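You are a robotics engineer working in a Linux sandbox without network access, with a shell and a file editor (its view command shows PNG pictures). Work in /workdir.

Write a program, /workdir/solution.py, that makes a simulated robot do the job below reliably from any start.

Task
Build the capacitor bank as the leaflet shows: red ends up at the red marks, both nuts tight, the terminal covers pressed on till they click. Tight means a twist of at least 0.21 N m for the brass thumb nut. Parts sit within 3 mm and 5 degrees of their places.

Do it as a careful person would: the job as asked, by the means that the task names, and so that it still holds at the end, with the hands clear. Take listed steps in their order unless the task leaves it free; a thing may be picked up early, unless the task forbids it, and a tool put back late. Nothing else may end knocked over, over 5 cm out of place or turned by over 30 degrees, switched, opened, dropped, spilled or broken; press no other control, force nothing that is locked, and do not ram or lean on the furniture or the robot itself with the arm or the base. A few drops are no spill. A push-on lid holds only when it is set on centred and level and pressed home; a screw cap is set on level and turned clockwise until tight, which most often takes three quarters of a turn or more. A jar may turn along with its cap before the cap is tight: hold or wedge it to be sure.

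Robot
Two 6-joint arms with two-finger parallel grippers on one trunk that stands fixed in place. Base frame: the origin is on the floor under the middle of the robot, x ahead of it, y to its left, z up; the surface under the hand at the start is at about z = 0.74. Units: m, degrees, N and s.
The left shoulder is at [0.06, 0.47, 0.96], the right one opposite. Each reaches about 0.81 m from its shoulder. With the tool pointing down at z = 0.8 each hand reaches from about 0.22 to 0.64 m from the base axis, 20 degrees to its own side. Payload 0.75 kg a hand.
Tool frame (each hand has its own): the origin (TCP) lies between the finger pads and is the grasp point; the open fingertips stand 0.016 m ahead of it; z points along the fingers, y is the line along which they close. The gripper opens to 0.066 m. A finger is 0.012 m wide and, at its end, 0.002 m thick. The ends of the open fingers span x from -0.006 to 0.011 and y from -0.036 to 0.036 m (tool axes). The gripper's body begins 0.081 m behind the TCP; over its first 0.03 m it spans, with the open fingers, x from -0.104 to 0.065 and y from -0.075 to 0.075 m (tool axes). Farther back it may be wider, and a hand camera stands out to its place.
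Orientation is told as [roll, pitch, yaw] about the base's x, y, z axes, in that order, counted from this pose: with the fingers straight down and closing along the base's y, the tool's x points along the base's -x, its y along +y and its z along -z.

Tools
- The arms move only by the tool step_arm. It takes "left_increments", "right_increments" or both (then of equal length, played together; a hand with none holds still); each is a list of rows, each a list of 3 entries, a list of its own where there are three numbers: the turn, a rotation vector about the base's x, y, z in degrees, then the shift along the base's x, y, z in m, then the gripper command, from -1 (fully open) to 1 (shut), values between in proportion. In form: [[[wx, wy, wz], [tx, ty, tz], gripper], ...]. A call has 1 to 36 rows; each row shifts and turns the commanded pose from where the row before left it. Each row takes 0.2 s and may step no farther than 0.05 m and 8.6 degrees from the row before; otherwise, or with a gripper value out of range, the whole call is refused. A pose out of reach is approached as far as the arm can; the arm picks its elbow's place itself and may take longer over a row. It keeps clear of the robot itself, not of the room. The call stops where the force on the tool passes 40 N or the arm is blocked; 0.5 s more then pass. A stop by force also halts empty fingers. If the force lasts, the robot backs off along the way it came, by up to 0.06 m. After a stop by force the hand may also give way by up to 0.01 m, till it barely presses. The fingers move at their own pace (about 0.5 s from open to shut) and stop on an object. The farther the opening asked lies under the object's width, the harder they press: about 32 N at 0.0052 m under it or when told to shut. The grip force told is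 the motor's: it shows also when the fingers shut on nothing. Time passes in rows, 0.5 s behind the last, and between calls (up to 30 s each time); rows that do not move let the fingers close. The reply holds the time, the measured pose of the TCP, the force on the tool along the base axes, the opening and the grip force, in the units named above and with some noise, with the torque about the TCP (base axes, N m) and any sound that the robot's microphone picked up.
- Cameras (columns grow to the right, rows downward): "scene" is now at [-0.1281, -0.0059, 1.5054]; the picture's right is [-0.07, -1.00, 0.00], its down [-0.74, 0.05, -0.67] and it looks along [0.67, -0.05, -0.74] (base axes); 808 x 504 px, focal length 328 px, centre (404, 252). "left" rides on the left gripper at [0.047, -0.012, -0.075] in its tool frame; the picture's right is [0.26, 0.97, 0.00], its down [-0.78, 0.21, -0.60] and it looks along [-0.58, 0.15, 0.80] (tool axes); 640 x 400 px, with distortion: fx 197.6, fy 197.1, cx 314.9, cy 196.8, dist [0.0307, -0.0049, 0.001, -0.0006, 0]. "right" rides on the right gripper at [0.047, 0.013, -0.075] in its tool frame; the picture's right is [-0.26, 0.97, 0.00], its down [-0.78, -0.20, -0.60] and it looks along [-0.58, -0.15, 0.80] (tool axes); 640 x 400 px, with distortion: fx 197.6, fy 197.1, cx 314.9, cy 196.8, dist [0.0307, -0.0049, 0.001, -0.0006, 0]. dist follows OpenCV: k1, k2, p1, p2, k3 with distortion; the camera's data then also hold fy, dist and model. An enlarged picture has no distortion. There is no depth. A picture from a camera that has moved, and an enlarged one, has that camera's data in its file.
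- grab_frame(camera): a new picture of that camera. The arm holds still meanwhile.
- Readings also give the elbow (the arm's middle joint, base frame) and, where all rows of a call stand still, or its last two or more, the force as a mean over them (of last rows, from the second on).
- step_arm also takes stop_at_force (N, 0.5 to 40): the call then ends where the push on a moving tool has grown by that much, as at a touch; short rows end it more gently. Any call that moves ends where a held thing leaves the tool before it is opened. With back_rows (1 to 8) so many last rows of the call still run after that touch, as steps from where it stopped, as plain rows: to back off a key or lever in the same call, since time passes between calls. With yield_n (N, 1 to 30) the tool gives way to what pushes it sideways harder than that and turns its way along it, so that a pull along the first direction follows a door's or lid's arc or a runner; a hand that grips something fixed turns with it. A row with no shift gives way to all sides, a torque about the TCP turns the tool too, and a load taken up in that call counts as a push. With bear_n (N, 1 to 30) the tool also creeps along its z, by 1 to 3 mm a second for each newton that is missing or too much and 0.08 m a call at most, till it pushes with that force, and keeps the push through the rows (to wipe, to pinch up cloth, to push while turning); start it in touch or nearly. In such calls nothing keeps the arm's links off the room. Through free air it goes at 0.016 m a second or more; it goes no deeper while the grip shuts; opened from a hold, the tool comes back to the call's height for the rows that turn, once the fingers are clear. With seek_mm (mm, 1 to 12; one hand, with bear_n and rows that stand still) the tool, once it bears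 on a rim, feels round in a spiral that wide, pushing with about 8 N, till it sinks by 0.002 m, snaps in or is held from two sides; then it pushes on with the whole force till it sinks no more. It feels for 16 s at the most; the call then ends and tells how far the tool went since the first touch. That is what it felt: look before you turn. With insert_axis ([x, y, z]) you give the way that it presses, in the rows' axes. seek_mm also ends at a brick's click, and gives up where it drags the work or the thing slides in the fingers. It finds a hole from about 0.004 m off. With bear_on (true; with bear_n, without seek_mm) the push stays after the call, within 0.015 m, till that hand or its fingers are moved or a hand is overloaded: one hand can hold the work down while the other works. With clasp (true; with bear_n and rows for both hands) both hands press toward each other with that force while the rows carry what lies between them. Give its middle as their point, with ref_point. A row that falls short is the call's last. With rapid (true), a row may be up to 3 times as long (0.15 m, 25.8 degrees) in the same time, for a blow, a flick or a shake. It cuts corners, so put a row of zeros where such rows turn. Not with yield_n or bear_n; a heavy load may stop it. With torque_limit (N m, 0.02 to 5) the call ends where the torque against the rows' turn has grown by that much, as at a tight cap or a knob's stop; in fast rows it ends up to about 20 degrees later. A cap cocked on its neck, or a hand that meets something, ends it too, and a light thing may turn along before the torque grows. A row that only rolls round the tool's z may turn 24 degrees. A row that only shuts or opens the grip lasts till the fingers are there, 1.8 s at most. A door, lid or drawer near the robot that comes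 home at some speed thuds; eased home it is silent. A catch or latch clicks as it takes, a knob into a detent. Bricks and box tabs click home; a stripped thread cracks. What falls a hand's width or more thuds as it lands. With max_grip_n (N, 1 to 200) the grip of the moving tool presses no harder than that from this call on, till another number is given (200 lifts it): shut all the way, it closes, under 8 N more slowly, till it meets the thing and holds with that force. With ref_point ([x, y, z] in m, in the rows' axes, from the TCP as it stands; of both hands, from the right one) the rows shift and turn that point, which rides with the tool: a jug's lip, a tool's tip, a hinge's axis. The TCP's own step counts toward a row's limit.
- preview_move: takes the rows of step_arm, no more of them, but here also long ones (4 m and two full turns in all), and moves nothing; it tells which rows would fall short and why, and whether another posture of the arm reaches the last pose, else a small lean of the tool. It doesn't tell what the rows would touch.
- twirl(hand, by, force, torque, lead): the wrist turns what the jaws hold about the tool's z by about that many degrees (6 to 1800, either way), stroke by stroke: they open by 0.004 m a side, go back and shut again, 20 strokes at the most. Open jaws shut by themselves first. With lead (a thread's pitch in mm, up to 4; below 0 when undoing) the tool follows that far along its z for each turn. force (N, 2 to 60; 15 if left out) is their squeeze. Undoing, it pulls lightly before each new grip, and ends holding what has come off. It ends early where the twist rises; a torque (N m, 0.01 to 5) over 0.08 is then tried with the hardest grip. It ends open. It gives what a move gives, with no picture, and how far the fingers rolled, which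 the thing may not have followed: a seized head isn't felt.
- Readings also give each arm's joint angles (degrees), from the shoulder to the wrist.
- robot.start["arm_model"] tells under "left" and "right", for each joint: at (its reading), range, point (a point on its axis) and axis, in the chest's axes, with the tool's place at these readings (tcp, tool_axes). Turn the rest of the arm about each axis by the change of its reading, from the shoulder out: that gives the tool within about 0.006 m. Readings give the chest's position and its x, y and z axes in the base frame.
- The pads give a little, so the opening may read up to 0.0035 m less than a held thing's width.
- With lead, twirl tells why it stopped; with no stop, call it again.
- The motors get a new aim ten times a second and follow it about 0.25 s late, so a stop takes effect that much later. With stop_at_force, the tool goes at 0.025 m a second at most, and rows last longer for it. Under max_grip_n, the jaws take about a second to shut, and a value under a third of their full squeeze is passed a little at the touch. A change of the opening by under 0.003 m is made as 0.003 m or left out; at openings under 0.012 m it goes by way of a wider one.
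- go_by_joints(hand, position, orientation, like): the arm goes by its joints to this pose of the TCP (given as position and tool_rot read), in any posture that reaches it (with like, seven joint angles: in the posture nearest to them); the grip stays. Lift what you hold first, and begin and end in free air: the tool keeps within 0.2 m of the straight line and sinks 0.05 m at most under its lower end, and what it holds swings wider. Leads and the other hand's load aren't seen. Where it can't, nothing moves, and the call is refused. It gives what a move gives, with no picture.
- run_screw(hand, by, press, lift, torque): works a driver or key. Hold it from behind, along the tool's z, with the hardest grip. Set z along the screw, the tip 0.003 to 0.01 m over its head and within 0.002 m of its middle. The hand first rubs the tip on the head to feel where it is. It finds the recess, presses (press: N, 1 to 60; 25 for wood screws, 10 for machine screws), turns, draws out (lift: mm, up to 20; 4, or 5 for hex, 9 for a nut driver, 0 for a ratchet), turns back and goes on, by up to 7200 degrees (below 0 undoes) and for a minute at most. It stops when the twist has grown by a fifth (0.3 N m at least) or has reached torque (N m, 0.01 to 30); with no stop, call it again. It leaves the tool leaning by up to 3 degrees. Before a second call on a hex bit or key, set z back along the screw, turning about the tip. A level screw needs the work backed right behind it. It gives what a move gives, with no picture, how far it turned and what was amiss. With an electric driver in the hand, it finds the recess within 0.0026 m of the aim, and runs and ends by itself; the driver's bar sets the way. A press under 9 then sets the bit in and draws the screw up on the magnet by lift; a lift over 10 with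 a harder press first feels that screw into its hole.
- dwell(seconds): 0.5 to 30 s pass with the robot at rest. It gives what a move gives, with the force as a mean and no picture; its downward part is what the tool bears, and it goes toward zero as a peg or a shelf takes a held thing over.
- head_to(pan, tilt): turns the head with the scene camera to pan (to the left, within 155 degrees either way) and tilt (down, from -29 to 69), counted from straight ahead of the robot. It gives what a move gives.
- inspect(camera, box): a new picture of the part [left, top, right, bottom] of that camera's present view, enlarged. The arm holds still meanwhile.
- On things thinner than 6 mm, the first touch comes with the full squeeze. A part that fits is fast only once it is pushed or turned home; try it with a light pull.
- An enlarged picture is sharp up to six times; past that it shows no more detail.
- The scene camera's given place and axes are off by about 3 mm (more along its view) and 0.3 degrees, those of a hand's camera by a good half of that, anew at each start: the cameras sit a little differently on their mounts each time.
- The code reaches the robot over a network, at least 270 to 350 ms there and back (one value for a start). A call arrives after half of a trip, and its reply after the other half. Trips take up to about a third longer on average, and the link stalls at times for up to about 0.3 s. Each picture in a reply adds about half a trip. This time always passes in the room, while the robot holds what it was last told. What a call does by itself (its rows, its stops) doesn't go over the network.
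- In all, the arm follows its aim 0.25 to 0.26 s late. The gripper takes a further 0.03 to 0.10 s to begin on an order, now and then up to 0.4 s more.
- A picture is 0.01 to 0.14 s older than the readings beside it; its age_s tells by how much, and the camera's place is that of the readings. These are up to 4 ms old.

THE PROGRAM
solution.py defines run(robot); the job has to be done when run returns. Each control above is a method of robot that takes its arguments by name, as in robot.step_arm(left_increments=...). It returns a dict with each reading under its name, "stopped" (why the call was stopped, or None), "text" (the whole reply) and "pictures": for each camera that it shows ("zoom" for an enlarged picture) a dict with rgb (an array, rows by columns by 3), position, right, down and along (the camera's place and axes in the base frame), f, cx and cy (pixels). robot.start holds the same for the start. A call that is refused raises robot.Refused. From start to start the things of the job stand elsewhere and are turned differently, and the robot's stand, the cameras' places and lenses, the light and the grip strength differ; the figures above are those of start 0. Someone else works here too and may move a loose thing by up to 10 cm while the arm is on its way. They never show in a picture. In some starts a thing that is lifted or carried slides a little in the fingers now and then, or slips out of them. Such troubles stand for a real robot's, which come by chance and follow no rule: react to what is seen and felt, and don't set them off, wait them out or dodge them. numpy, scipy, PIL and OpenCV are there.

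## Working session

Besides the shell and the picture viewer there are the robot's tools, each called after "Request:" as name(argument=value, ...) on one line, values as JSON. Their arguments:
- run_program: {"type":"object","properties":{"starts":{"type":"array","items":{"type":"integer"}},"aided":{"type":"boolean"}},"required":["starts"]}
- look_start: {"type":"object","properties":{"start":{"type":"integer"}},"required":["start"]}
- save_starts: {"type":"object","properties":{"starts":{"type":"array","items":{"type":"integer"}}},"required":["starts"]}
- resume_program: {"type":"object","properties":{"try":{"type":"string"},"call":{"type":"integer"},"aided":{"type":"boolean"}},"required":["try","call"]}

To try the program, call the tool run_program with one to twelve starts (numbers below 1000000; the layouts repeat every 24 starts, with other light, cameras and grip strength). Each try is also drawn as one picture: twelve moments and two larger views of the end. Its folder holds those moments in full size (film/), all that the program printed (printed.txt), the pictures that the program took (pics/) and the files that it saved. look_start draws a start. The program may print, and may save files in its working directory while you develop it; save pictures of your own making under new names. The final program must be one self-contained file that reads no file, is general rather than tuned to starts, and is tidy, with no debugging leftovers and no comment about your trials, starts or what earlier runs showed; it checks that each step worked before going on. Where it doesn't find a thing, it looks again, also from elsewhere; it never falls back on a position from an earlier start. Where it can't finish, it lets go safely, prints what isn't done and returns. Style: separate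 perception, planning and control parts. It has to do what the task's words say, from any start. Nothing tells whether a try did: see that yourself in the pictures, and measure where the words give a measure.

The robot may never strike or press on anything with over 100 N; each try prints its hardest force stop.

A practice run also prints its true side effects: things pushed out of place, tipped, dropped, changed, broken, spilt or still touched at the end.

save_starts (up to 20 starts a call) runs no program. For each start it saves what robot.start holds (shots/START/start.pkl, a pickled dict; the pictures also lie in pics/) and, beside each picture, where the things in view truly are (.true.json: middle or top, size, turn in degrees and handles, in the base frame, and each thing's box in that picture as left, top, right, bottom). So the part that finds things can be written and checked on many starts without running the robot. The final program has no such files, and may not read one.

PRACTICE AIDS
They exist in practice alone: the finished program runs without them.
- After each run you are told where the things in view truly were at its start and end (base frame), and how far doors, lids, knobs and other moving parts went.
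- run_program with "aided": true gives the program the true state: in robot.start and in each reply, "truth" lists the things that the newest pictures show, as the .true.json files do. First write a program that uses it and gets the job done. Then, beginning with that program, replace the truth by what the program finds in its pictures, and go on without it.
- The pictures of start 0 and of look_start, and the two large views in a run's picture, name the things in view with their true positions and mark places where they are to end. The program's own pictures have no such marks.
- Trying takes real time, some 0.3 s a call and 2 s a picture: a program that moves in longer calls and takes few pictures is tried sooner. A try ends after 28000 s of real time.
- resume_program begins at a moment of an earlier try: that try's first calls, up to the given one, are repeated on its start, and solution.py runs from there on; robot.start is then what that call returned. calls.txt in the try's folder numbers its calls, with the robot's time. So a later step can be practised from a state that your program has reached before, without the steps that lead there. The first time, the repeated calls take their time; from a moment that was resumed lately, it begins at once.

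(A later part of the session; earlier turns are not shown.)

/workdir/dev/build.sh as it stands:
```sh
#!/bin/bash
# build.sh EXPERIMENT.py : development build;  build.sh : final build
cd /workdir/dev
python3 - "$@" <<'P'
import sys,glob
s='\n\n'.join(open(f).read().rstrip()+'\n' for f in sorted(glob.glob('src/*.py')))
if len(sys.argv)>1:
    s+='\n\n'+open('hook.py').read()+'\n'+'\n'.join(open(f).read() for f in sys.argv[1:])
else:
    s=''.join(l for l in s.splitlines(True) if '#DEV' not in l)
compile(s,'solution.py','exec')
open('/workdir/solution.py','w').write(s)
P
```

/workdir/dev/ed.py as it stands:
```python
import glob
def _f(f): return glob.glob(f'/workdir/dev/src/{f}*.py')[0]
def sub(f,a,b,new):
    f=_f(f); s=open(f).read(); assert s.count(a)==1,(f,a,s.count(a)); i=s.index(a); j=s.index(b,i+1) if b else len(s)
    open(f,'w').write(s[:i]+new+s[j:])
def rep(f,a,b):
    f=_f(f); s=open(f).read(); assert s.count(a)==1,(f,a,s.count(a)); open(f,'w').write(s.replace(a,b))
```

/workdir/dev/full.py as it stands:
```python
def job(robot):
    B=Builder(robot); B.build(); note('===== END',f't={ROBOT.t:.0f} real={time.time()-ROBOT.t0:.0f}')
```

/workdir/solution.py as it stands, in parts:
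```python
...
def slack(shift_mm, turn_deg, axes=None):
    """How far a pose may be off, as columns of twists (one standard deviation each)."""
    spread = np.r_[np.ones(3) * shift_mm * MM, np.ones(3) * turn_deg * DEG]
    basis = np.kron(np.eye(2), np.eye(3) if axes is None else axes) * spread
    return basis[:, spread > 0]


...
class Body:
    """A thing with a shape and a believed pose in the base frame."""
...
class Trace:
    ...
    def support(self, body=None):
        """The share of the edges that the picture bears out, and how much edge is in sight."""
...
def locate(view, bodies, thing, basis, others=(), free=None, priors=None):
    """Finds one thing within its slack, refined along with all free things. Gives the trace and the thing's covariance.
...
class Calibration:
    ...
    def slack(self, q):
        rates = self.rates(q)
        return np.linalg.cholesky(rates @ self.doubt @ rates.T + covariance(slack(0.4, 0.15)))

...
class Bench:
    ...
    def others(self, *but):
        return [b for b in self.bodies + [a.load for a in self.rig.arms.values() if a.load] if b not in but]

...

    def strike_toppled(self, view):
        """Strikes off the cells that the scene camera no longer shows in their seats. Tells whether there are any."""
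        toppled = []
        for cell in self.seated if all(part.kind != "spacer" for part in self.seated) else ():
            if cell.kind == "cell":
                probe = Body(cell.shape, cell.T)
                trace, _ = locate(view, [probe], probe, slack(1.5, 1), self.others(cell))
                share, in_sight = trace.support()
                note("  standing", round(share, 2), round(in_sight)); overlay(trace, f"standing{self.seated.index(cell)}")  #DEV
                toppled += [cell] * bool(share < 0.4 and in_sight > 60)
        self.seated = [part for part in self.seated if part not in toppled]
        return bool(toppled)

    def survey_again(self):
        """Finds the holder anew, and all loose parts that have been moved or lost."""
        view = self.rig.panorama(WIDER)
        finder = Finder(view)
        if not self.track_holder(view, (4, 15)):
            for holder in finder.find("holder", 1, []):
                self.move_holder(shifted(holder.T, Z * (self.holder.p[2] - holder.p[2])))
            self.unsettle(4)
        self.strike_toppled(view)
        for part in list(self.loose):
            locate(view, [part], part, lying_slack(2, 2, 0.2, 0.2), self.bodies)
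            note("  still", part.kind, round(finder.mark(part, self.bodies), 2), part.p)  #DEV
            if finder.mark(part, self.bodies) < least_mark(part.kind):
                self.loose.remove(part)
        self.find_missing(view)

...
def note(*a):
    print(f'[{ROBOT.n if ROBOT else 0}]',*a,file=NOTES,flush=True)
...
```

Request:
resume_program(try="044_start76", call=216)

```text
start 76: the program ran to its end; ended at 693 s after 145 calls; force stops 0; side effects: none; picture: runs/050_start76/film.png
truly, at the start (base frame, m): capacitor cell middle [0.582, 0.287, 0.763], turned -148.0 degrees; capacitor cell middle [0.41, 0.279, 0.792], turned 73.0 degrees; capacitor cell middle [0.609, 0.186, 0.763], turned 116.0 degrees; capacitor cell middle [0.333, 0.204, 0.792], turned 101.0 degrees; capacitor cell middle [0.284, 0.084, 0.763], turned -78.0 degrees; capacitor cell middle [0.486, 0.278, 0.792], turned 129.0 degrees; link bar middle [0.319, -0.023, 0.756], turned -5.0 degrees; link bar middle [0.313, -0.075, 0.756], turned -8.0 degrees; link bar middle [0.307, -0.126, 0.756], turned -6.0 degrees; link bar middle [0.301, -0.178, 0.756], turned -4.0 degrees; link bar middle [0.295, -0.23, 0.756], turned -7.0 degrees; cell spacer middle [0.509, -0.086, 0.759], turned -91.0 degrees; clamp bar middle [0.586, -0.088, 0.761], turned -91.0 degrees; red terminal middle [0.4, -0.329, 0.756], turned -34.0 degrees; white terminal middle [0.534, -0.335, 0.756], turned 95.0 degrees; red terminal cover middle [0.356, -0.385, 0.751], turned -162.0 degrees
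truly, at the end (base frame, m): capacitor cell middle [0.582, 0.287, 0.763], turned -148.0 degrees; capacitor cell middle [0.409, 0.279, 0.792], turned 73.0 degrees; capacitor cell middle [0.609, 0.186, 0.763], turned 116.0 degrees; capacitor cell middle [0.421, 0.049, 0.799], turned -89.0 degrees; capacitor cell middle [0.284, 0.084, 0.763], turned -78.0 degrees; capacitor cell middle [0.422, -0.003, 0.799], turned 92.0 degrees; link bar middle [0.421, 0.023, 0.756], turned 91.0 degrees; link bar middle [0.313, -0.075, 0.756], turned -8.0 degrees; link bar middle [0.422, -0.079, 0.756], turned 90.0 degrees; link bar middle [0.301, -0.178, 0.756], turned -4.0 degrees; link bar middle [0.421, -0.183, 0.756], turned 90.0 degrees; cell spacer middle [0.509, -0.086, 0.759], turned -91.0 degrees; clamp bar middle [0.586, -0.088, 0.761], turned -91.0 degrees; red terminal middle [0.4, -0.329, 0.756], turned -34.0 degrees; white terminal middle [0.534, -0.335, 0.756], turned 95.0 degrees; red terminal cover middle [0.356, -0.385, 0.751], turned -162.0 degrees
```

```bash
cd /workdir/dev; cut -c1-150 ../runs/050_start76/notes.txt | grep -v -E "  down|still|  line|  sink|tracked" | sed -n 10,90p; cat ../runs/044_start79/printed.txt; grep -n -i -B2 -A2 "stop" ../runs/044_start79/calls.txt | head -20
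```

```text
[268]   again [-1.1  0.3 -0.5 -0.3  1.   0.1]
[269] grasp cell 45.1 [ 4.7 -2.9 -2.4] [-0.6  0.5  0.7 -0.3  0.9  0.1]
[271] sight left cell 0.93 363 [-0.   0.1 -0.7  0.7 -0.4 -0. ] sd [0.  0.  0.  0.  0.  0.6]
[272] travel left 3 [-1.5 -1.1 -2.4  0.6  0.1 -0.1] q [-52.28  45.74  47.75  -1.39  74.75  11.54]
[274] bearings left 0.49 277 [ 0.7  0.3 -0.7 -0.   0.  -0.1] sd [0.7 0.5 0.4 0.2 0.3 0.1]
[275] sight left cell 0.90 366 [-1.7  1.8  0.5  5.7  5.6  0. ] sd [0.  0.  0.  0.1 0.  0.6]
[276] TROUBLE something is in the way of the cell
[276] ===== trouble t=488 real=71
[280] travel right 1 [-0.8  0.7 -0.6  0.2  0.2 -0.2] q [-38.06 -26.41 111.97   3.85  95.56 -38.17]
[282] travel left 1 [0.  1.1 2.6 0.2 0.1 0.3] q [  8.33 -32.49 115.61   2.91  99.06  11.59]
[290]   standing 0.03 143
[290] cell [0.21 0.19 0.15] 19 [0.44 0.29 0.76]
[290] cell [0.94 0.48] 2 [ 0.42 -0.01  0.78]
[291] travel left 1 [-0.7  0.6 -2.7 -0.1  0.1  0.1] q [-20.25  20.93 105.35 -16.82  38.1   47.58]
[292] bearings left 0.92 81 [ 0.5 -1.2 -0.9 -0.1  0.1 -0.1] sd [0.5 0.8 0.9 0.2 0.2 0.1]
[303] take -994.7758668901407 left [ 0.42 -0.01  0.78]
[304] travel left 3 [-2.4  0.7 -5.1  0.6  0.4 -0.1] q [-52.87  46.77  58.9    0.33  65.16  42.85]
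[305] bearings left 0.95 296 [ 0.3  0.6 -0.4 -0.2 -0.1 -0.2] sd [0.2 0.1 0.2 0.1 0.1 0. ]
[306] sight left cell 0.89 325 [ 0.9 -0.3 -1.5 -0.1 -0.  -0.1] sd [0.  0.  0.1 0.  0.6 0. ]
[308] sight left cell 0.88 335 [-0.1 -0.2 -0.  -0.  -0.  -0.1] sd [0.  0.  0.  0.  0.6 0. ]
[312]   again [-0.7  1.1 -1.7  0.1 -0.2  0.1]
[313]   again [-0.2  0.5  0.5 -0.3 -0.4  0.2]
[314] grasp cell 45.1 [ 13.9 -17.2   0.5] [ 0.9  1.   2.8 -0.3 -0.5  0.3]
[316] sight left cell 0.89 334 [-0.2  0.8 -1.4 -0.1 -0.   0.8] sd [0.  0.  0.  0.  0.6 0. ]
[317] travel left 1 [-1.6  3.2 -6.8  0.7  0.4  0.1] q [-58.45  27.22 100.67 -33.32  24.96  64.46]
[318] travel right 2 [ 1.3  1.   2.3  0.  -0.6 -0.2] q [ 27.98  31.25 104.91  79.04  72.89 145.51]
[319] sight left cell 0.93 335 [ 0.1 -0.1 -0.  -0.   0.   0.1] sd [0.  0.  0.  0.  0.5 0.2]
[321] sight right cell 0.90 363 [-1.4 -0.7  0.3 -0.  -0.1 -0.1] sd [0.  0.1 0.  0.  0.  0. ]
[323] sight right cell 0.90 349 [-0.   0.1  0.3 -0.   0.   0. ] sd [0. 0. 0. 0. 0. 0.]
[327]   again [-0.5 -0.7 -0.6  0.2  0.6  0.2]
[328] grasp cell 44.8 [-2.  -1.2 -0.4] [0.1 0.2 0.9 0.5 0.6 0.1]
[329] passed [-3.8  2.6 -4.4  1.   0.8  0.3] [-2.3  3.5 -2.8  0.3  0.1  0. ] [ 6.6 -8.6 -5.8] [-1.7 -1.1  0.5]
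[331] sight right cell 0.94 352 [-0.1 -0.1  0.5  0.7  0.1  0.1] sd [0.  0.  0.  0.  0.5 0.2]
[332] travel left 1 [ 0.5  1.5  1.5  0.2 -0.5 -0. ] q [  8.23 -32.91 115.94   3.01  98.62  11.59]
[334] travel right 3 [-2.9 -0.5 -1.9 -0.   0.5 -0. ] q [52.58 45.2  62.04  8.02 48.71 -9.54]
[335] bearings right 0.97 126 [-0.7  0.2 -0.4  0.2 -0.6 -0. ] sd [0.3 0.4 0.3 0.2 0.1 0.1]
[336] sight right cell 0.89 365 [-0.   0.  -0.1  0.   0.1 -0. ] sd [0.  0.  0.  0.  0.  0.6]
[338] bearings right 0.99 138 [ 0.3 -0.4 -0.1  0.1  0.1  0. ] sd [0.1 0.3 0.2 0.2 0.1 0.1]
[339] sight right cell 0.88 365 [ 0.  0.  0.  0. -0. -0.] sd [0.  0.  0.  0.  0.  0.6]
[340] aim [0. 0. 0.]
[347] bearings right 0.97 152 [-0.1 -0.3  0.2  0.   0.1 -0. ] sd [0.1 0.2 0.1 0.1 0.1 0.1]
[348] sight right cell 0.85 352 [-0.  -0.1  0.  -0.1  0.   0. ] sd [0.  0.  0.  0.  0.  0.6]
[348] held at [ 0.3  0.6 -0.1  0.9 -0.   0.2] landing [-0.81 -0.73  0.  ]
[353] bearings right 0.89 351 [ 0.2 -0.2  0.2 -0.1  0.2 -0.1] sd [0.3 0.5 0.2 0.2 0.1 0.1]
[354] sight right cell 0.90 396 [ 0.2 -0.1 -0.2  0.  -0.2 -0. ] sd [0.  0.  0.  0.  0.  1.5]
[354] seated at [-0.39  0.56 -0.28] 0.1
[354] take 3.557960877957775 left [0.49 0.28 0.79]
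[355] travel right 1 [ 0.5 -0.1  1.  -0.2 -0.6  0.3] q [-38.08 -26.68 111.85   4.03  95.11 -38.7 ]
[356] travel left 1 [-0.6  0.3  0.8 -0.   0.1  0.3] q [-23.74  21.14  98.75  -2.09  47.66  17.39]
[357] bearings left 0.86 185 [-0.5 -1.3  0.9  0.3  0.1  0. ] sd [0.3 0.5 0.4 0.1 0.1 0.1]
[358] sight left cell 0.88 401 [-0.7  0.2 -0.1  0.1  0.  -2.2] sd [0.  0.  0.1 0.  0.  1.5]
[360] sight left cell 0.92 382 [-0.1 -0.2 -0.  -0.  -0.   0.2] sd [0.  0.  0.  0.  0.  1.5]
[364] grasp cell 45.1 [-3.   0.8 -0.4] [-0.3 -0.1 -0.1  0.8  0.3  0.4]
[366] sight left cell 0.93 367 [-0.6 -0.3 -0.   0.2 -0.2 -0. ] sd [0.  0.  0.  0.  0.  0.6]
[367] travel left 3 [ 1.  -1.3 -0.9 -0.2 -0.1  0.1] q [-52.91  45.3   48.33   0.92  73.69  10.18]
[369] bearings left 0.86 312 [-0.1  0.4  0.2  0.3  0.1  0. ] sd [0.5 0.5 0.3 0.2 0.3 0.1]
[370] sight left cell 0.92 369 [-0. -0.  0. -0.  0. -0.] sd [0.  0.  0.  0.  0.  0.6]
[372] bearings left 0.80 315 [ 0.1 -0.2 -0.   0.2 -0.   0.1] sd [0.5 0.4 0.2 0.2 0.3 0.1]
[373] sight left cell 0.86 369 [ 0.  0. -0.  0. -0. -0.] sd [0.  0.  0.  0.  0.  0.6]
[374] aim [0. 0. 0.]
[385] bearings left 0.81 304 [-0.2  0.1  0.3  0.  -0.   0. ] sd [0.4 0.3 0.2 0.2 0.3 0.1]
[386] sight left cell 0.80 358 [ 0. -0.  0.  0. -0. -0.] sd [0.  0.  0.  0.  0.  0.6]
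[386] held at [ 0.5 -2.4  0.1  1.   0.3 -0.3] landing [ 0.56 -0.45  0.  ]
[391] bearings left 0.81 549 [-0.   0.   0.1 -0.1  0.  -0. ] sd [0.5 0.4 0.2 0.1 0.2 0.1]
[392] sight left cell 0.80 392 [-0.1 -0.2 -0.2 -0.   0.1  0.4] sd [0.  0.  0.1 0.  0.  1.5]
[392] seated at [ 0.62 -1.37 -0.09] 0.1
[392] ===== END t=691 real=315
The capacitor bank is built. Both covers clicked, and the wrist felt 0.43 and 0.43 N m at the nuts.
```

View /workdir/runs/050_start76/film.png

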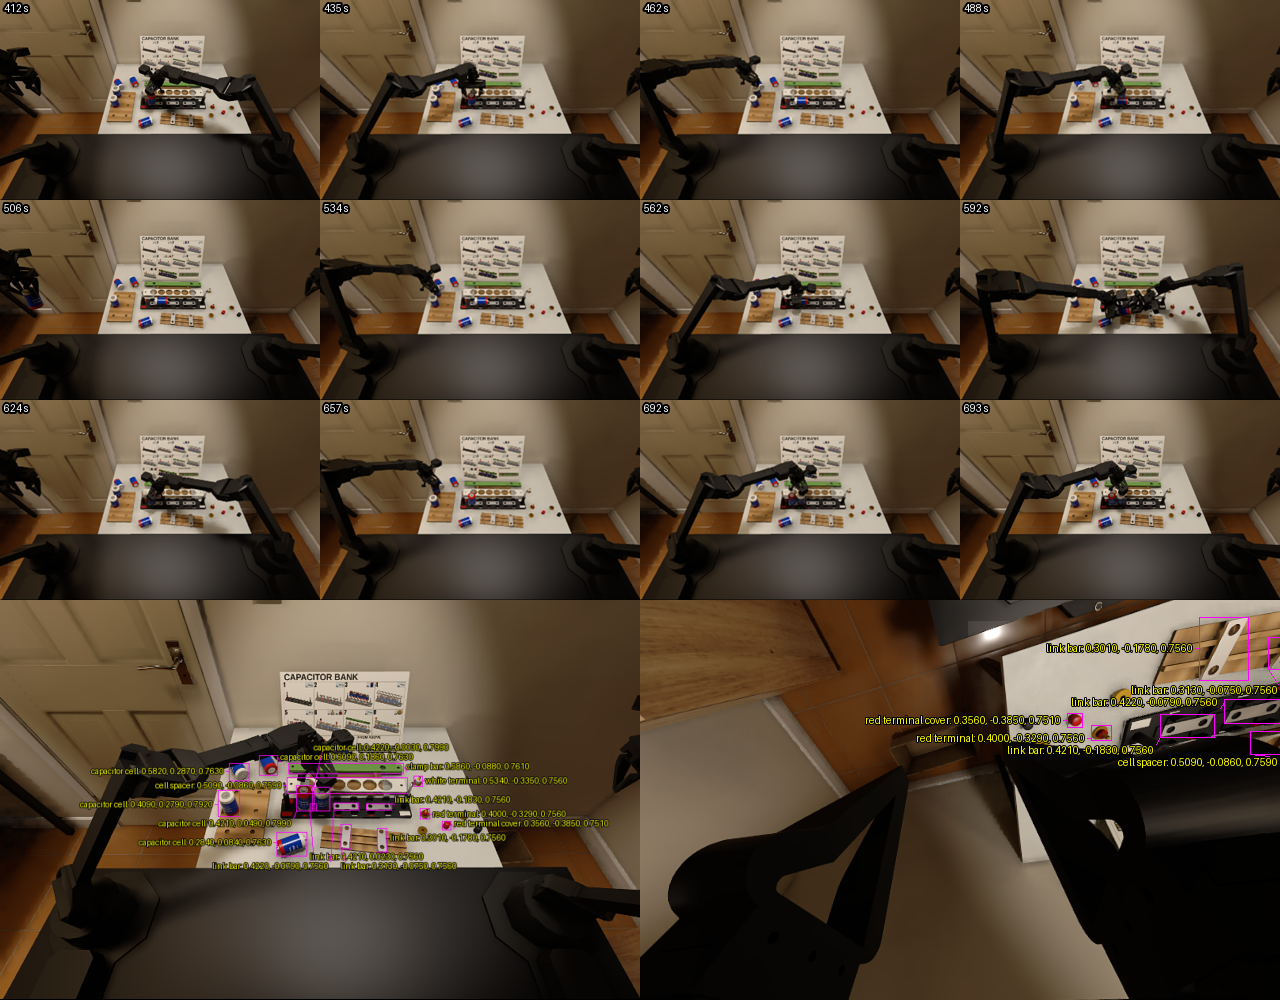

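```bash
cd /workdir/dev; cat > /tmp/e3.py <<'E'
from ed import *
sub('70','    def strike_toppled(self, view):','    def survey_again(self):','''    def has_toppled(self, view, cell):
        """Whether a view of the scene camera takes in a cell's seat, but doesn't show the cell standing there."""
        probe = Body(cell.shape, cell.T)
        trace, _ = locate(view, [probe], probe, slack(1.5, 1), self.others(cell))
        share, in_sight = trace.support()
        note("  standing", round(share, 2), round(in_sight))  #DEV
        return share < 0.3 and in_sight > 60

    def strike_toppled(self, view):
        """Strikes off the cells that have fallen over, as they can till the spacer is on. Tells whether any has."""
        if any(part.kind == "spacer" for part in self.seated):
            return False
        toppled = [part for part in self.seated if part.kind == "cell" and self.has_toppled(view, part)]
        self.seated = [part for part in self.seated if part not in toppled]
        return bool(toppled)

''')
E
PYTHONPATH=. python3 /tmp/e3.py; ./build.sh; cp ../solution.py final_ctx13a.py; awk 'length>120' ../solution.py; python3 -m pyflakes ../solution.py 2>&1 | head; ./build.sh full.py
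```

```text
python3.13: No module named pyflakes
```

Request:
run_program(starts=[97,98,99,100,102,103,104,106,112,116,118,119])

```text
start 97: the program ran to its end; ended at 2180 s after 1341 calls; force stops 0; side effects: none; picture: runs/051_start97/film.png
truly, at the start (base frame, m): capacitor cell middle [0.312, 0.274, 0.763], turned 149.0 degrees; capacitor cell middle [0.471, 0.228, 0.792], turned 74.0 degrees; capacitor cell middle [0.384, 0.044, 0.763], turned 109.0 degrees; capacitor cell middle [0.395, 0.152, 0.792], turned 102.0 degrees; capacitor cell middle [0.678, 0.144, 0.763], turned -29.0 degrees; capacitor cell middle [0.547, 0.228, 0.792], turned 130.0 degrees; link bar middle [0.329, -0.117, 0.756], turned 5.0 degrees; link bar middle [0.333, -0.169, 0.756], turned 2.0 degrees; link bar middle [0.336, -0.22, 0.756], turned 4.0 degrees; link bar middle [0.34, -0.272, 0.756], turned 6.0 degrees; link bar middle [0.344, -0.324, 0.756], turned 3.0 degrees; cell spacer middle [0.565, -0.13, 0.759], turned -93.0 degrees; clamp bar middle [0.642, -0.134, 0.761], turned -93.0 degrees; red terminal middle [0.665, -0.42, 0.756], turned -38.0 degrees; white terminal middle [0.575, -0.433, 0.756], turned 63.0 degrees; red terminal cover middle [0.505, -0.395, 0.751], turned 80.0 degrees
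truly, at the end (base frame, m): capacitor cell middle [0.472, -0.052, 0.799], turned -30.0 degrees; capacitor cell middle [0.471, -0.001, 0.799], turned 79.0 degrees; capacitor cell middle [0.472, -0.155, 0.799], turned 150.0 degrees; capacitor cell middle [0.472, -0.103, 0.799], turned 18.0 degrees; capacitor cell middle [0.473, -0.26, 0.799], turned 150.0 degrees; capacitor cell middle [0.472, -0.207, 0.799], turned -10.0 degrees; link bar middle [0.471, -0.026, 0.756], turned 91.0 degrees; link bar middle [0.472, -0.13, 0.756], turned 90.0 degrees; link bar middle [0.473, -0.234, 0.756], turned 91.0 degrees; cell spacer middle [0.472, -0.13, 0.821], turned -90.0 degrees; clamp bar middle [0.471, -0.13, 0.849], turned -90.0 degrees; white terminal middle [0.473, -0.259, 0.855], turned 78.0 degrees; red terminal cover middle [0.472, 0.0, 0.867], turned 46.0 degrees; brass thumb nut middle [0.471, 0.054, 0.86], turned 174.0 degrees; black terminal cover middle [0.473, -0.259, 0.867], turned -94.0 degrees; brass thumb nut middle [0.473, -0.314, 0.86], turned -35.0 degrees
The capacitor bank is built. Both covers clicked, and the wrist felt 0.45 and 0.41 N m at the nuts.

start 98: the program ran to its end; ended at 2036 s after 1287 calls; force stops 0; side effects: none; picture: runs/051_start98/film.png
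truly, at the start (base frame, m): capacitor cell middle [0.319, 0.196, 0.763], turned 101.0 degrees; capacitor cell middle [0.498, 0.245, 0.792], turned 72.0 degrees; capacitor cell middle [0.326, 0.064, 0.763], turned 26.0 degrees; capacitor cell middle [0.419, 0.171, 0.792], turned 100.0 degrees; capacitor cell middle [0.666, 0.183, 0.763], turned 106.0 degrees; capacitor cell middle [0.574, 0.242, 0.792], turned 128.0 degrees; link bar middle [0.375, -0.032, 0.756], turned -2.0 degrees; link bar middle [0.372, -0.083, 0.756], turned -5.0 degrees; link bar middle [0.369, -0.135, 0.756], turned -3.0 degrees; link bar middle [0.366, -0.187, 0.756], turned -1.0 degrees; link bar middle [0.363, -0.239, 0.756], turned -4.0 degrees; cell spacer middle [0.565, -0.111, 0.759], turned -88.0 degrees; clamp bar middle [0.642, -0.108, 0.761], turned -88.0 degrees; red terminal middle [0.548, -0.413, 0.756], turned 109.0 degrees; white terminal middle [0.617, -0.49, 0.756], turned 70.0 degrees; red terminal cover middle [0.387, -0.357, 0.751], turned -169.0 degrees
truly, at the end (base frame, m): capacitor cell middle [0.474, -0.157, 0.799], turned 149.0 degrees; capacitor cell middle [0.474, -0.104, 0.799], turned 51.0 degrees; capacitor cell middle [0.474, -0.052, 0.799], turned 149.0 degrees; capacitor cell middle [0.474, -0.001, 0.799], turned 2.0 degrees; capacitor cell middle [0.474, -0.261, 0.799], turned -180.0 degrees; capacitor cell middle [0.474, -0.209, 0.799], turned 167.0 degrees; link bar middle [0.474, -0.131, 0.756], turned 90.0 degrees; link bar middle [0.473, -0.235, 0.756], turned -90.0 degrees; cell spacer middle [0.474, -0.131, 0.821], turned -90.0 degrees; clamp bar middle [0.473, -0.131, 0.849], turned -90.0 degrees; white terminal middle [0.474, -0.261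, 0.855], turned 112.0 degrees; red terminal cover middle [0.475, -0.001, 0.867], turned 169.0 degrees; brass thumb nut middle [0.475, 0.053, 0.86], turned -119.0 degrees; black terminal cover middle [0.474, -0.261, 0.867], turned -109.0 degrees; brass thumb nut middle [0.473, -0.315, 0.86], turned 112.0 degrees
The capacitor bank is built. Both covers clicked, and the wrist felt 0.43 and 0.41 N m at the nuts.

start 99: the program ran to its end; ended at 1953 s after 1252 calls; force stops 0; side effects: none; picture: runs/051_start99/film.png
truly, at the start (base frame, m): capacitor cell middle [0.282, 0.174, 0.763], turned 133.0 degrees; capacitor cell middle [0.468, 0.235, 0.792], turned 75.0 degrees; capacitor cell middle [0.361, 0.066, 0.763], turned 7.0 degrees; capacitor cell middle [0.393, 0.157, 0.792], turned 103.0 degrees; capacitor cell middle [0.664, 0.196, 0.763], turned 174.0 degrees; capacitor cell middle [0.544, 0.236, 0.792], turned 131.0 degrees; link bar middle [0.328, -0.022, 0.756], turned 9.0 degrees; link bar middle [0.335, -0.073, 0.756], turned 6.0 degrees; link bar middle [0.342, -0.125, 0.756], turned 8.0 degrees; link bar middle [0.348, -0.176, 0.756], turned 10.0 degrees; link bar middle [0.355, -0.228, 0.756], turned 7.0 degrees; cell spacer middle [0.565, -0.148, 0.759], turned -90.0 degrees; clamp bar middle [0.642, -0.148, 0.761], turned -90.0 degrees; red terminal middle [0.625, -0.425, 0.756], turned 78.0 degrees; white terminal middle [0.443, -0.466, 0.756], turned -153.0 degrees; red terminal cover middle [0.35, -0.283, 0.751], turned 166.0 degrees
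truly, at the end (base frame, m): capacitor cell middle [0.47, -0.156, 0.799], turned 27.0 degrees; capacitor cell middle [0.471, -0.208, 0.799], turned 49.0 degrees; capacitor cell middle [0.47, -0.051, 0.799], turned 151.0 degrees; capacitor cell middle [0.47, -0.104, 0.799], turned 16.0 degrees; capacitor cell middle [0.47, -0.259, 0.799], turned 149.0 degrees; capacitor cell middle [0.469, 0.0, 0.799], turned 30.0 degrees; link bar middle [0.471, -0.233, 0.756], turned 90.0 degrees; cell spacer middle [0.47, -0.13, 0.821], turned -90.0 degrees; clamp bar middle [0.47, -0.13, 0.849], turned -90.0 degrees; white terminal middle [0.471, -0.259, 0.855], turned -126.0 degrees; red terminal cover middle [0.469, -0.001, 0.867], turned -104.0 degrees; brass thumb nut middle [0.47, 0.054, 0.86], turned -165.0 degrees; black terminal cover middle [0.471, -0.259, 0.867], turned -113.0 degrees; brass thumb nut middle [0.47, -0.314, 0.86], turned 136.0 degrees
The capacitor bank is built. Both covers clicked, and the wrist felt 0.46 and 0.42 N m at the nuts.

start 100: the program ran to its end; ended at 1862 s after 1228 calls; force stops 0; side effects: none; picture: runs/051_start100/film.png
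truly, at the start (base frame, m): capacitor cell middle [0.582, 0.287, 0.763], turned -148.0 degrees; capacitor cell middle [0.41, 0.279, 0.792], turned 73.0 degrees; capacitor cell middle [0.609, 0.186, 0.763], turned 116.0 degrees; capacitor cell middle [0.333, 0.203, 0.792], turned 101.0 degrees; capacitor cell middle [0.284, 0.084, 0.763], turned -78.0 degrees; capacitor cell middle [0.486, 0.278, 0.792], turned 129.0 degrees; link bar middle [0.319, -0.023, 0.756], turned -5.0 degrees; link bar middle [0.313, -0.075, 0.756], turned -8.0 degrees; link bar middle [0.307, -0.126, 0.756], turned -6.0 degrees; link bar middle [0.301, -0.178, 0.756], turned -4.0 degrees; link bar middle [0.295, -0.23, 0.756], turned -7.0 degrees; cell spacer middle [0.509, -0.086, 0.759], turned -91.0 degrees; clamp bar middle [0.586, -0.088, 0.761], turned -91.0 degrees; red terminal middle [0.4, -0.33, 0.756], turned -34.0 degrees; white terminal middle [0.534, -0.335, 0.756], turned 95.0 degrees; red terminal cover middle [0.356, -0.385, 0.751], turned -162.0 degrees
truly, at the end (base frame, m): capacitor cell middle [0.421, -0.158, 0.799], turned 151.0 degrees; capacitor cell middle [0.42, -0.053, 0.799], turned 82.0 degrees; capacitor cell middle [0.421, -0.209, 0.799], turned 151.0 degrees; capacitor cell middle [0.42, 0.05, 0.799], turned -159.0 degrees; capacitor cell middle [0.42, -0.104, 0.799], turned 150.0 degrees; capacitor cell middle [0.419, -0.002, 0.799], turned 94.0 degrees; link bar middle [0.42, 0.024, 0.756], turned 90.0 degrees; link bar middle [0.42, -0.079, 0.756], turned 90.0 degrees; link bar middle [0.42, -0.184, 0.756], turned 90.0 degrees; cell spacer middle [0.42, -0.079, 0.821], turned -90.0 degrees; clamp bar middle [0.419, -0.08, 0.849], turned -90.0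 degrees; white terminal middle [0.421, -0.21, 0.855], turned 128.0 degrees; red terminal cover middle [0.42, 0.05, 0.867], turned -46.0 degrees; brass thumb nut middle [0.419, 0.104, 0.86], turned -89.0 degrees; black terminal cover middle [0.421, -0.21, 0.867], turned 152.0 degrees; brass thumb nut middle [0.42, -0.264, 0.86], turned 145.0 degrees
The capacitor bank is built. Both covers clicked, and the wrist felt 0.51 and 0.45 N m at the nuts.

start 102: the program ran to its end; ended at 1986 s after 1309 calls; force stops 0; side effects: none; picture: runs/051_start102/film.png
truly, at the start (base frame, m): capacitor cell middle [0.256, 0.288, 0.763], turned -153.0 degrees; capacitor cell middle [0.421, 0.278, 0.792], turned 74.0 degrees; capacitor cell middle [0.421, 0.202, 0.792], turned -92.0 degrees; capacitor cell middle [0.345, 0.202, 0.792], turned 102.0 degrees; capacitor cell middle [0.642, 0.218, 0.763], turned -71.0 degrees; capacitor cell middle [0.497, 0.278, 0.792], turned 130.0 degrees; link bar middle [0.307, 0.068, 0.756], turned -1.0 degrees; link bar middle [0.305, 0.016, 0.756], turned -4.0 degrees; link bar middle [0.303, -0.036, 0.756], turned -2.0 degrees; link bar middle [0.301, -0.088, 0.756], turned 0.0 degrees; link bar middle [0.299, -0.14, 0.756], turned -3.0 degrees; cell spacer middle [0.507, -0.072, 0.759], turned -90.0 degrees; clamp bar middle [0.584, -0.073, 0.761], turned -90.0 degrees; red terminal middle [0.651, -0.35, 0.756], turned 7.0 degrees; white terminal middle [0.582, -0.343, 0.756], turned -97.0 degrees; red terminal cover middle [0.328, -0.289, 0.751], turned 110.0 degrees
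truly, at the end (base frame, m): capacitor cell middle [0.421, -0.209, 0.799], turned -31.0 degrees; capacitor cell middle [0.42, -0.054, 0.799], turned 40.0 degrees; capacitor cell middle [0.42, -0.002, 0.799], turned -145.0 degrees; capacitor cell middle [0.421, -0.156, 0.799], turned 0.0 degrees; capacitor cell middle [0.42, -0.105, 0.799], turned 150.0 degrees; capacitor cell middle [0.421, 0.051, 0.799], turned 25.0 degrees; link bar middle [0.421, 0.024, 0.756], turned 90.0 degrees; link bar middle [0.42, -0.08, 0.756], turned 90.0 degrees; link bar middle [0.421, -0.183, 0.756], turned 90.0 degrees; cell spacer middle [0.421, -0.079, 0.821], turned -90.0 degrees; clamp bar middle [0.42, -0.08, 0.849], turned -90.0 degrees; white terminal middle [0.42, -0.209, 0.855], turned -92.0 degrees; red terminal cover middle [0.42, 0.051, 0.867], turned -165.0 degrees; brass thumb nut middle [0.421, 0.104, 0.86], turned -38.0 degrees; black terminal cover middle [0.42, -0.209, 0.867], turned -171.0 degrees; brass thumb nut middle [0.42, -0.264, 0.86], turned 42.0 degrees
The capacitor bank is built. Both covers clicked, and the wrist felt 0.42 and 0.45 N m at the nuts.

start 103: the program ran to its end; ended at 2099 s after 1369 calls; force stops 0; side effects: none; picture: runs/051_start103/film.png
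truly, at the start (base frame, m): capacitor cell middle [0.316, 0.137, 0.763], turned -134.0 degrees; capacitor cell middle [0.507, 0.237, 0.792], turned 71.0 degrees; capacitor cell middle [0.314, 0.267, 0.763], turned -73.0 degrees; capacitor cell middle [0.427, 0.165, 0.792], turned 99.0 degrees; capacitor cell middle [0.361, 0.04, 0.763], turned -39.0 degrees; capacitor cell middle [0.583, 0.233, 0.792], turned 127.0 degrees; link bar middle [0.351, -0.029, 0.756], turned 4.0 degrees; link bar middle [0.353, -0.081, 0.756], turned 1.0 degrees; link bar middle [0.356, -0.133, 0.756], turned 3.0 degrees; link bar middle [0.358, -0.185, 0.756], turned 5.0 degrees; link bar middle [0.36, -0.237, 0.756], turned 2.0 degrees; cell spacer middle [0.57, -0.13, 0.759], turned -90.0 degrees; clamp bar middle [0.647, -0.13, 0.761], turned -90.0 degrees; red terminal middle [0.665, -0.397, 0.756], turned -147.0 degrees; white terminal middle [0.442, -0.474, 0.756], turned 105.0 degrees; red terminal cover middle [0.358, -0.34, 0.751], turned 22.0 degrees
truly, at the end (base frame, m): capacitor cell middle [0.47, -0.154, 0.799], turned 151.0 degrees; capacitor cell middle [0.469, 0.002, 0.799], turned 84.0 degrees; capacitor cell middle [0.472, -0.259, 0.799], turned 150.0 degrees; capacitor cell middle [0.47, -0.102, 0.799], turned 26.0 degrees; capacitor cell middle [0.469, -0.05, 0.799], turned -29.0 degrees; capacitor cell middle [0.471, -0.206, 0.799], turned -19.0 degrees; link bar middle [0.471, -0.129, 0.756], turned 91.0 degrees; link bar middle [0.472, -0.233, 0.756], turned -89.0 degrees; cell spacer middle [0.471, -0.129, 0.821], turned -89.0 degrees; clamp bar middle [0.47, -0.13, 0.849], turned -89.0 degrees; white terminal middle [0.472, -0.259, 0.855], turned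 137.0 degrees; red terminal cover middle [0.469, 0.002, 0.867], turned 116.0 degrees; brass thumb nut middle [0.469, 0.054, 0.86], turned -8.0 degrees; black terminal cover middle [0.472, -0.259, 0.867], turned 21.0 degrees; brass thumb nut middle [0.472, -0.313, 0.86], turned 133.0 degrees
The capacitor bank is built. Both covers clicked, and the wrist felt 0.42 and 0.43 N m at the nuts.

start 104: the program ran to its end; ended at 2825 s after 1630 calls; force stops 48, the hardest at 40 N; side effects: none; picture: runs/051_start104/film.png
truly, at the start (base frame, m): capacitor cell middle [0.322, 0.206, 0.763], turned 159.0 degrees; capacitor cell middle [0.471, 0.228, 0.792], turned 74.0 degrees; capacitor cell middle [0.361, 0.065, 0.763], turned -103.0 degrees; capacitor cell middle [0.395, 0.152, 0.792], turned 102.0 degrees; capacitor cell middle [0.681, 0.179, 0.763], turned 17.0 degrees; capacitor cell middle [0.547, 0.228, 0.792], turned 130.0 degrees; link bar middle [0.37, -0.058, 0.756], turned -7.0 degrees; link bar middle [0.362, -0.109, 0.756], turned -10.0 degrees; link bar middle [0.354, -0.16, 0.756], turned -8.0 degrees; link bar middle [0.347, -0.212, 0.756], turned -6.0 degrees; link bar middle [0.339, -0.263, 0.756], turned -9.0 degrees; cell spacer middle [0.566, -0.118, 0.759], turned -89.0 degrees; clamp bar middle [0.643, -0.117, 0.761], turned -89.0 degrees; red terminal middle [0.55, -0.418, 0.756], turned -74.0 degrees; white terminal middle [0.657, -0.464, 0.756], turned -142.0 degrees; red terminal cover middle [0.44, -0.412, 0.751], turned -157.0 degrees
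truly, at the end (base frame, m): capacitor cell middle [0.469, -0.154, 0.799], turned 140.0 degrees; capacitor cell middle [0.467, -0.102, 0.799], turned 41.0 degrees; capacitor cell middle [0.467, -0.051, 0.799], turned 150.0 degrees; capacitor cell middle [0.466, 0.001, 0.799], turned 44.0 degrees; capacitor cell middle [0.47, -0.259, 0.799], turned 148.0 degrees; capacitor cell middle [0.47, -0.207, 0.799], turned 2.0 degrees; link bar middle [0.467, -0.025, 0.756], turned 91.0 degrees; link bar middle [0.468, -0.129, 0.756], turned 91.0 degrees; link bar middle [0.47, -0.233, 0.756], turned 90.0 degrees; cell spacer middle [0.468, -0.129, 0.821], turned -89.0 degrees; clamp bar middle [0.467, -0.13, 0.849], turned -89.0 degrees; red terminal middle [0.465, 0.002, 0.855], turned -80.0 degrees; white terminal middle [0.469, -0.259, 0.855], turned -120.0 degrees; red terminal cover middle [0.465, 0.002, 0.867], turned 169.0 degrees; brass thumb nut middle [0.47, -0.314, 0.86], turned -173.0 degrees; black terminal cover middle [0.398, -0.472, 0.751], turned -110.0 degrees
Stopped, as the red cover doesn't click. Not done: red cover, black cover, clearing the hands.

start 106: the program ran to its end; ended at 2065 s after 1310 calls; force stops 0; side effects: none; picture: runs/051_start106/film.png
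truly, at the start (base frame, m): capacitor cell middle [0.66, 0.163, 0.763], turned -169.0 degrees; capacitor cell middle [0.471, 0.228, 0.792], turned 74.0 degrees; capacitor cell middle [0.63, 0.271, 0.763], turned 9.0 degrees; capacitor cell middle [0.395, 0.152, 0.792], turned 102.0 degrees; capacitor cell middle [0.307, 0.144, 0.763], turned -146.0 degrees; capacitor cell middle [0.547, 0.228, 0.792], turned 130.0 degrees; link bar middle [0.374, 0.064, 0.756], turned 1.0 degrees; link bar middle [0.374, 0.012, 0.756], turned -2.0 degrees; link bar middle [0.373, -0.04, 0.756], turned 0.0 degrees; link bar middle [0.373, -0.092, 0.756], turned 2.0 degrees; link bar middle [0.373, -0.144, 0.756], turned -1.0 degrees; cell spacer middle [0.564, -0.153, 0.759], turned -90.0 degrees; clamp bar middle [0.641, -0.153, 0.761], turned -90.0 degrees; red terminal middle [0.578, -0.409, 0.756], turned 87.0 degrees; white terminal middle [0.652, -0.438, 0.756], turned -99.0 degrees; red terminal cover middle [0.368, -0.261, 0.751], turned -164.0 degrees
truly, at the end (base frame, m): capacitor cell middle [0.471, -0.26, 0.799], turned 150.0 degrees; capacitor cell middle [0.471, -0.103, 0.799], turned 47.0 degrees; capacitor cell middle [0.471, -0.156, 0.799], turned 150.0 degrees; capacitor cell middle [0.47, 0.0, 0.799], turned -22.0 degrees; capacitor cell middle [0.471, -0.052, 0.799], turned 151.0 degrees; capacitor cell middle [0.471, -0.208, 0.799], turned -8.0 degrees; link bar middle [0.47, -0.026, 0.756], turned 91.0 degrees; link bar middle [0.471, -0.129, 0.756], turned 90.0 degrees; link bar middle [0.471, -0.234, 0.756], turned 90.0 degrees; cell spacer middle [0.471, -0.13, 0.821], turned -90.0 degrees; clamp bar middle [0.47, -0.13, 0.849], turned -90.0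 degrees; white terminal middle [0.471, -0.26, 0.855], turned -75.0 degrees; red terminal cover middle [0.471, 0.0, 0.867], turned -81.0 degrees; brass thumb nut middle [0.47, -0.314, 0.86], turned -179.0 degrees; black terminal cover middle [0.471, -0.26, 0.867], turned -51.0 degrees; brass thumb nut middle [0.47, 0.054, 0.86], turned -54.0 degrees
The capacitor bank is built. Both covers clicked, and the wrist felt 0.44 and 0.47 N m at the nuts.

start 112: the program ran to its end; ended at 2123 s after 1380 calls; force stops 0; side effects: none; picture: runs/051_start112/film.png
truly, at the start (base frame, m): capacitor cell middle [0.319, 0.189, 0.763], turned 129.0 degrees; capacitor cell middle [0.477, 0.233, 0.792], turned 73.0 degrees; capacitor cell middle [0.341, 0.048, 0.763], turned 173.0 degrees; capacitor cell middle [0.4, 0.159, 0.792], turned 101.0 degrees; capacitor cell middle [0.712, 0.158, 0.763], turned -176.0 degrees; capacitor cell middle [0.553, 0.232, 0.792], turned 129.0 degrees; link bar middle [0.369, -0.069, 0.756], turned -8.0 degrees; link bar middle [0.361, -0.12, 0.756], turned -11.0 degrees; link bar middle [0.353, -0.171, 0.756], turned -9.0 degrees; link bar middle [0.345, -0.223, 0.756], turned -7.0 degrees; link bar middle [0.337, -0.274, 0.756], turned -10.0 degrees; cell spacer middle [0.568, -0.146, 0.759], turned -90.0 degrees; clamp bar middle [0.645, -0.145, 0.761], turned -90.0 degrees; red terminal middle [0.577, -0.383, 0.756], turned 73.0 degrees; white terminal middle [0.484, -0.448, 0.756], turned -52.0 degrees; red terminal cover middle [0.302, -0.402, 0.751], turned -50.0 degrees
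truly, at the end (base frame, m): capacitor cell middle [0.472, -0.154, 0.799], turned 161.0 degrees; capacitor cell middle [0.473, -0.102, 0.799], turned 48.0 degrees; capacitor cell middle [0.473, -0.05, 0.799], turned 150.0 degrees; capacitor cell middle [0.473, 0.0, 0.799], turned 13.0 degrees; capacitor cell middle [0.472, -0.258, 0.799], turned -148.0 degrees; capacitor cell middle [0.472, -0.207, 0.799], turned 13.0 degrees; link bar middle [0.472, -0.233, 0.756], turned 90.0 degrees; cell spacer middle [0.473, -0.129, 0.821], turned -90.0 degrees; clamp bar middle [0.472, -0.13, 0.849], turned -91.0 degrees; white terminal middle [0.472, -0.259, 0.855], turned -18.0 degrees; red terminal cover middle [0.473, 0.0, 0.867], turned -103.0 degrees; brass thumb nut middle [0.474, 0.054, 0.86], turned 4.0 degrees; black terminal cover middle [0.472, -0.259, 0.867], turned 99.0 degrees; brass thumb nut middle [0.471, -0.314, 0.86], turned 172.0 degrees
The capacitor bank is built. Both covers clicked, and the wrist felt 0.42 and 0.36 N m at the nuts.

start 116: the program ran to its end; ended at 2021 s after 1299 calls; force stops 0; side effects: none; picture: runs/051_start116/film.png
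truly, at the start (base frame, m): capacitor cell middle [0.299, 0.295, 0.763], turned -138.0 degrees; capacitor cell middle [0.471, 0.278, 0.792], turned 74.0 degrees; capacitor cell middle [0.633, 0.166, 0.763], turned -110.0 degrees; capacitor cell middle [0.395, 0.202, 0.792], turned 102.0 degrees; capacitor cell middle [0.314, 0.194, 0.763], turned -144.0 degrees; capacitor cell middle [0.547, 0.278, 0.792], turned 130.0 degrees; link bar middle [0.372, 0.093, 0.756], turned 2.0 degrees; link bar middle [0.373, 0.041, 0.756], turned -1.0 degrees; link bar middle [0.374, -0.011, 0.756], turned 1.0 degrees; link bar middle [0.375, -0.063, 0.756], turned 3.0 degrees; link bar middle [0.377, -0.115, 0.756], turned 0.0 degrees; cell spacer middle [0.561, -0.092, 0.759], turned -91.0 degrees; clamp bar middle [0.638, -0.093, 0.761], turned -91.0 degrees; red terminal middle [0.556, -0.352, 0.756], turned 12.0 degrees; white terminal middle [0.551, -0.444, 0.756], turned 82.0 degrees; red terminal cover middle [0.37, -0.24, 0.751], turned 34.0 degrees
truly, at the end (base frame, m): capacitor cell middle [0.469, 0.048, 0.799], turned 121.0 degrees; capacitor cell middle [0.47, -0.158, 0.799], turned 50.0 degrees; capacitor cell middle [0.47, -0.21, 0.799], turned 150.0 degrees; capacitor cell middle [0.469, -0.053, 0.799], turned 12.0 degrees; capacitor cell middle [0.47, -0.105, 0.799], turned -32.0 degrees; capacitor cell middle [0.47, -0.003, 0.799], turned 96.0 degrees; link bar middle [0.47, -0.184, 0.756], turned 90.0 degrees; cell spacer middle [0.47, -0.081, 0.821], turned -90.0 degrees; clamp bar middle [0.469, -0.081, 0.849], turned -90.0 degrees; white terminal middle [0.47, -0.21, 0.855], turned 102.0 degrees; red terminal cover middle [0.469, 0.048, 0.867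], turned 116.0 degrees; brass thumb nut middle [0.469, 0.104, 0.86], turned -54.0 degrees; black terminal cover middle [0.47, -0.21, 0.867], turned -10.0 degrees; brass thumb nut middle [0.47, -0.264, 0.86], turned -125.0 degrees
The capacitor bank is built. Both covers clicked, and the wrist felt 0.44 and 0.39 N m at the nuts.

start 118: the program ran to its end; ended at 1975 s after 1263 calls; force stops 0; side effects: none; picture: runs/051_start118/film.png
truly, at the start (base frame, m): capacitor cell middle [0.312, 0.199, 0.763], turned -89.0 degrees; capacitor cell middle [0.471, 0.228, 0.792], turned 74.0 degrees; capacitor cell middle [0.322, 0.104, 0.763], turned 90.0 degrees; capacitor cell middle [0.395, 0.152, 0.792], turned 102.0 degrees; capacitor cell middle [0.636, 0.216, 0.763], turned 30.0 degrees; capacitor cell middle [0.547, 0.228, 0.792], turned 130.0 degrees; link bar middle [0.358, 0.003, 0.756], turned -6.0 degrees; link bar middle [0.351, -0.049, 0.756], turned -9.0 degrees; link bar middle [0.344, -0.1, 0.756], turned -7.0 degrees; link bar middle [0.338, -0.152, 0.756], turned -5.0 degrees; link bar middle [0.331, -0.203, 0.756], turned -8.0 degrees; cell spacer middle [0.565, -0.123, 0.759], turned -88.0 degrees; clamp bar middle [0.642, -0.12, 0.761], turned -88.0 degrees; red terminal middle [0.552, -0.452, 0.756], turned -91.0 degrees; white terminal middle [0.561, -0.376, 0.756], turned -175.0 degrees; red terminal cover middle [0.492, -0.387, 0.751], turned -158.0 degrees
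truly, at the end (base frame, m): capacitor cell middle [0.47, -0.154, 0.799], turned 150.0 degrees; capacitor cell middle [0.469, 0.002, 0.799], turned 78.0 degrees; capacitor cell middle [0.469, -0.051, 0.799], turned 151.0 degrees; capacitor cell middle [0.47, -0.103, 0.799], turned 1.0 degrees; capacitor cell middle [0.472, -0.259, 0.799], turned 120.0 degrees; capacitor cell middle [0.471, -0.206, 0.799], turned -10.0 degrees; link bar middle [0.469, -0.025, 0.756], turned 91.0 degrees; link bar middle [0.47, -0.129, 0.756], turned 91.0 degrees; link bar middle [0.472, -0.233, 0.756], turned 90.0 degrees; cell spacer middle [0.47, -0.129, 0.821], turned -90.0 degrees; clamp bar middle [0.469, -0.13, 0.849], turned -89.0 degrees; white terminal middle [0.472, -0.26, 0.855], turned 178.0 degrees; red terminal cover middle [0.469, 0.001, 0.867], turned 166.0 degrees; brass thumb nut middle [0.468, 0.054, 0.86], turned -7.0 degrees; black terminal cover middle [0.472, -0.26, 0.867], turned 93.0 degrees; brass thumb nut middle [0.472, -0.314, 0.86], turned 45.0 degrees
The capacitor bank is built. Both covers clicked, and the wrist felt 0.49 and 0.44 N m at the nuts.

start 119: the program ran to its end; ended at 2111 s after 1321 calls; force stops 0; side effects: none; picture: runs/051_start119/film.png
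truly, at the start (base frame, m): capacitor cell middle [0.687, 0.242, 0.763], turned 131.0 degrees; capacitor cell middle [0.418, 0.283, 0.792], turned 70.0 degrees; capacitor cell middle [0.306, 0.089, 0.763], turned -31.0 degrees; capacitor cell middle [0.337, 0.212, 0.792], turned 98.0 degrees; capacitor cell middle [0.577, 0.205, 0.763], turned 78.0 degrees; capacitor cell middle [0.494, 0.277, 0.792], turned 126.0 degrees; link bar middle [0.302, -0.005, 0.756], turned -2.0 degrees; link bar middle [0.3, -0.057, 0.756], turned -5.0 degrees; link bar middle [0.297, -0.109, 0.756], turned -3.0 degrees; link bar middle [0.295, -0.161, 0.756], turned -1.0 degrees; link bar middle [0.292, -0.213, 0.756], turned -4.0 degrees; cell spacer middle [0.52, -0.08, 0.759], turned -90.0 degrees; clamp bar middle [0.597, -0.08, 0.761], turned -90.0 degrees; red terminal middle [0.608, -0.336, 0.756], turned -66.0 degrees; white terminal middle [0.502, -0.354, 0.756], turned 7.0 degrees; red terminal cover middle [0.305, -0.335, 0.751], turned -126.0 degrees
truly, at the end (base frame, m): capacitor cell middle [0.423, -0.208, 0.799], turned -21.0 degrees; capacitor cell middle [0.421, -0.002, 0.799], turned 70.0 degrees; capacitor cell middle [0.422, -0.105, 0.799], turned 150.0 degrees; capacitor cell middle [0.421, -0.054, 0.799], turned 10.0 degrees; capacitor cell middle [0.422, -0.158, 0.799], turned 148.0 degrees; capacitor cell middle [0.421, 0.051, 0.799], turned 24.0 degrees; cell spacer middle [0.422, -0.079, 0.821], turned -90.0 degrees; clamp bar middle [0.421, -0.08, 0.849], turned -90.0 degrees; white terminal middle [0.423, -0.209, 0.855], turned 33.0 degrees; red terminal cover middle [0.421, 0.051, 0.867], turned -168.0 degrees; brass thumb nut middle [0.421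, 0.104, 0.86], turned 158.0 degrees; black terminal cover middle [0.423, -0.209, 0.867], turned 117.0 degrees; brass thumb nut middle [0.422, -0.264, 0.86], turned -28.0 degrees
The capacitor bank is built. Both covers clicked, and the wrist felt 0.44 and 0.40 N m at the nuts.
```

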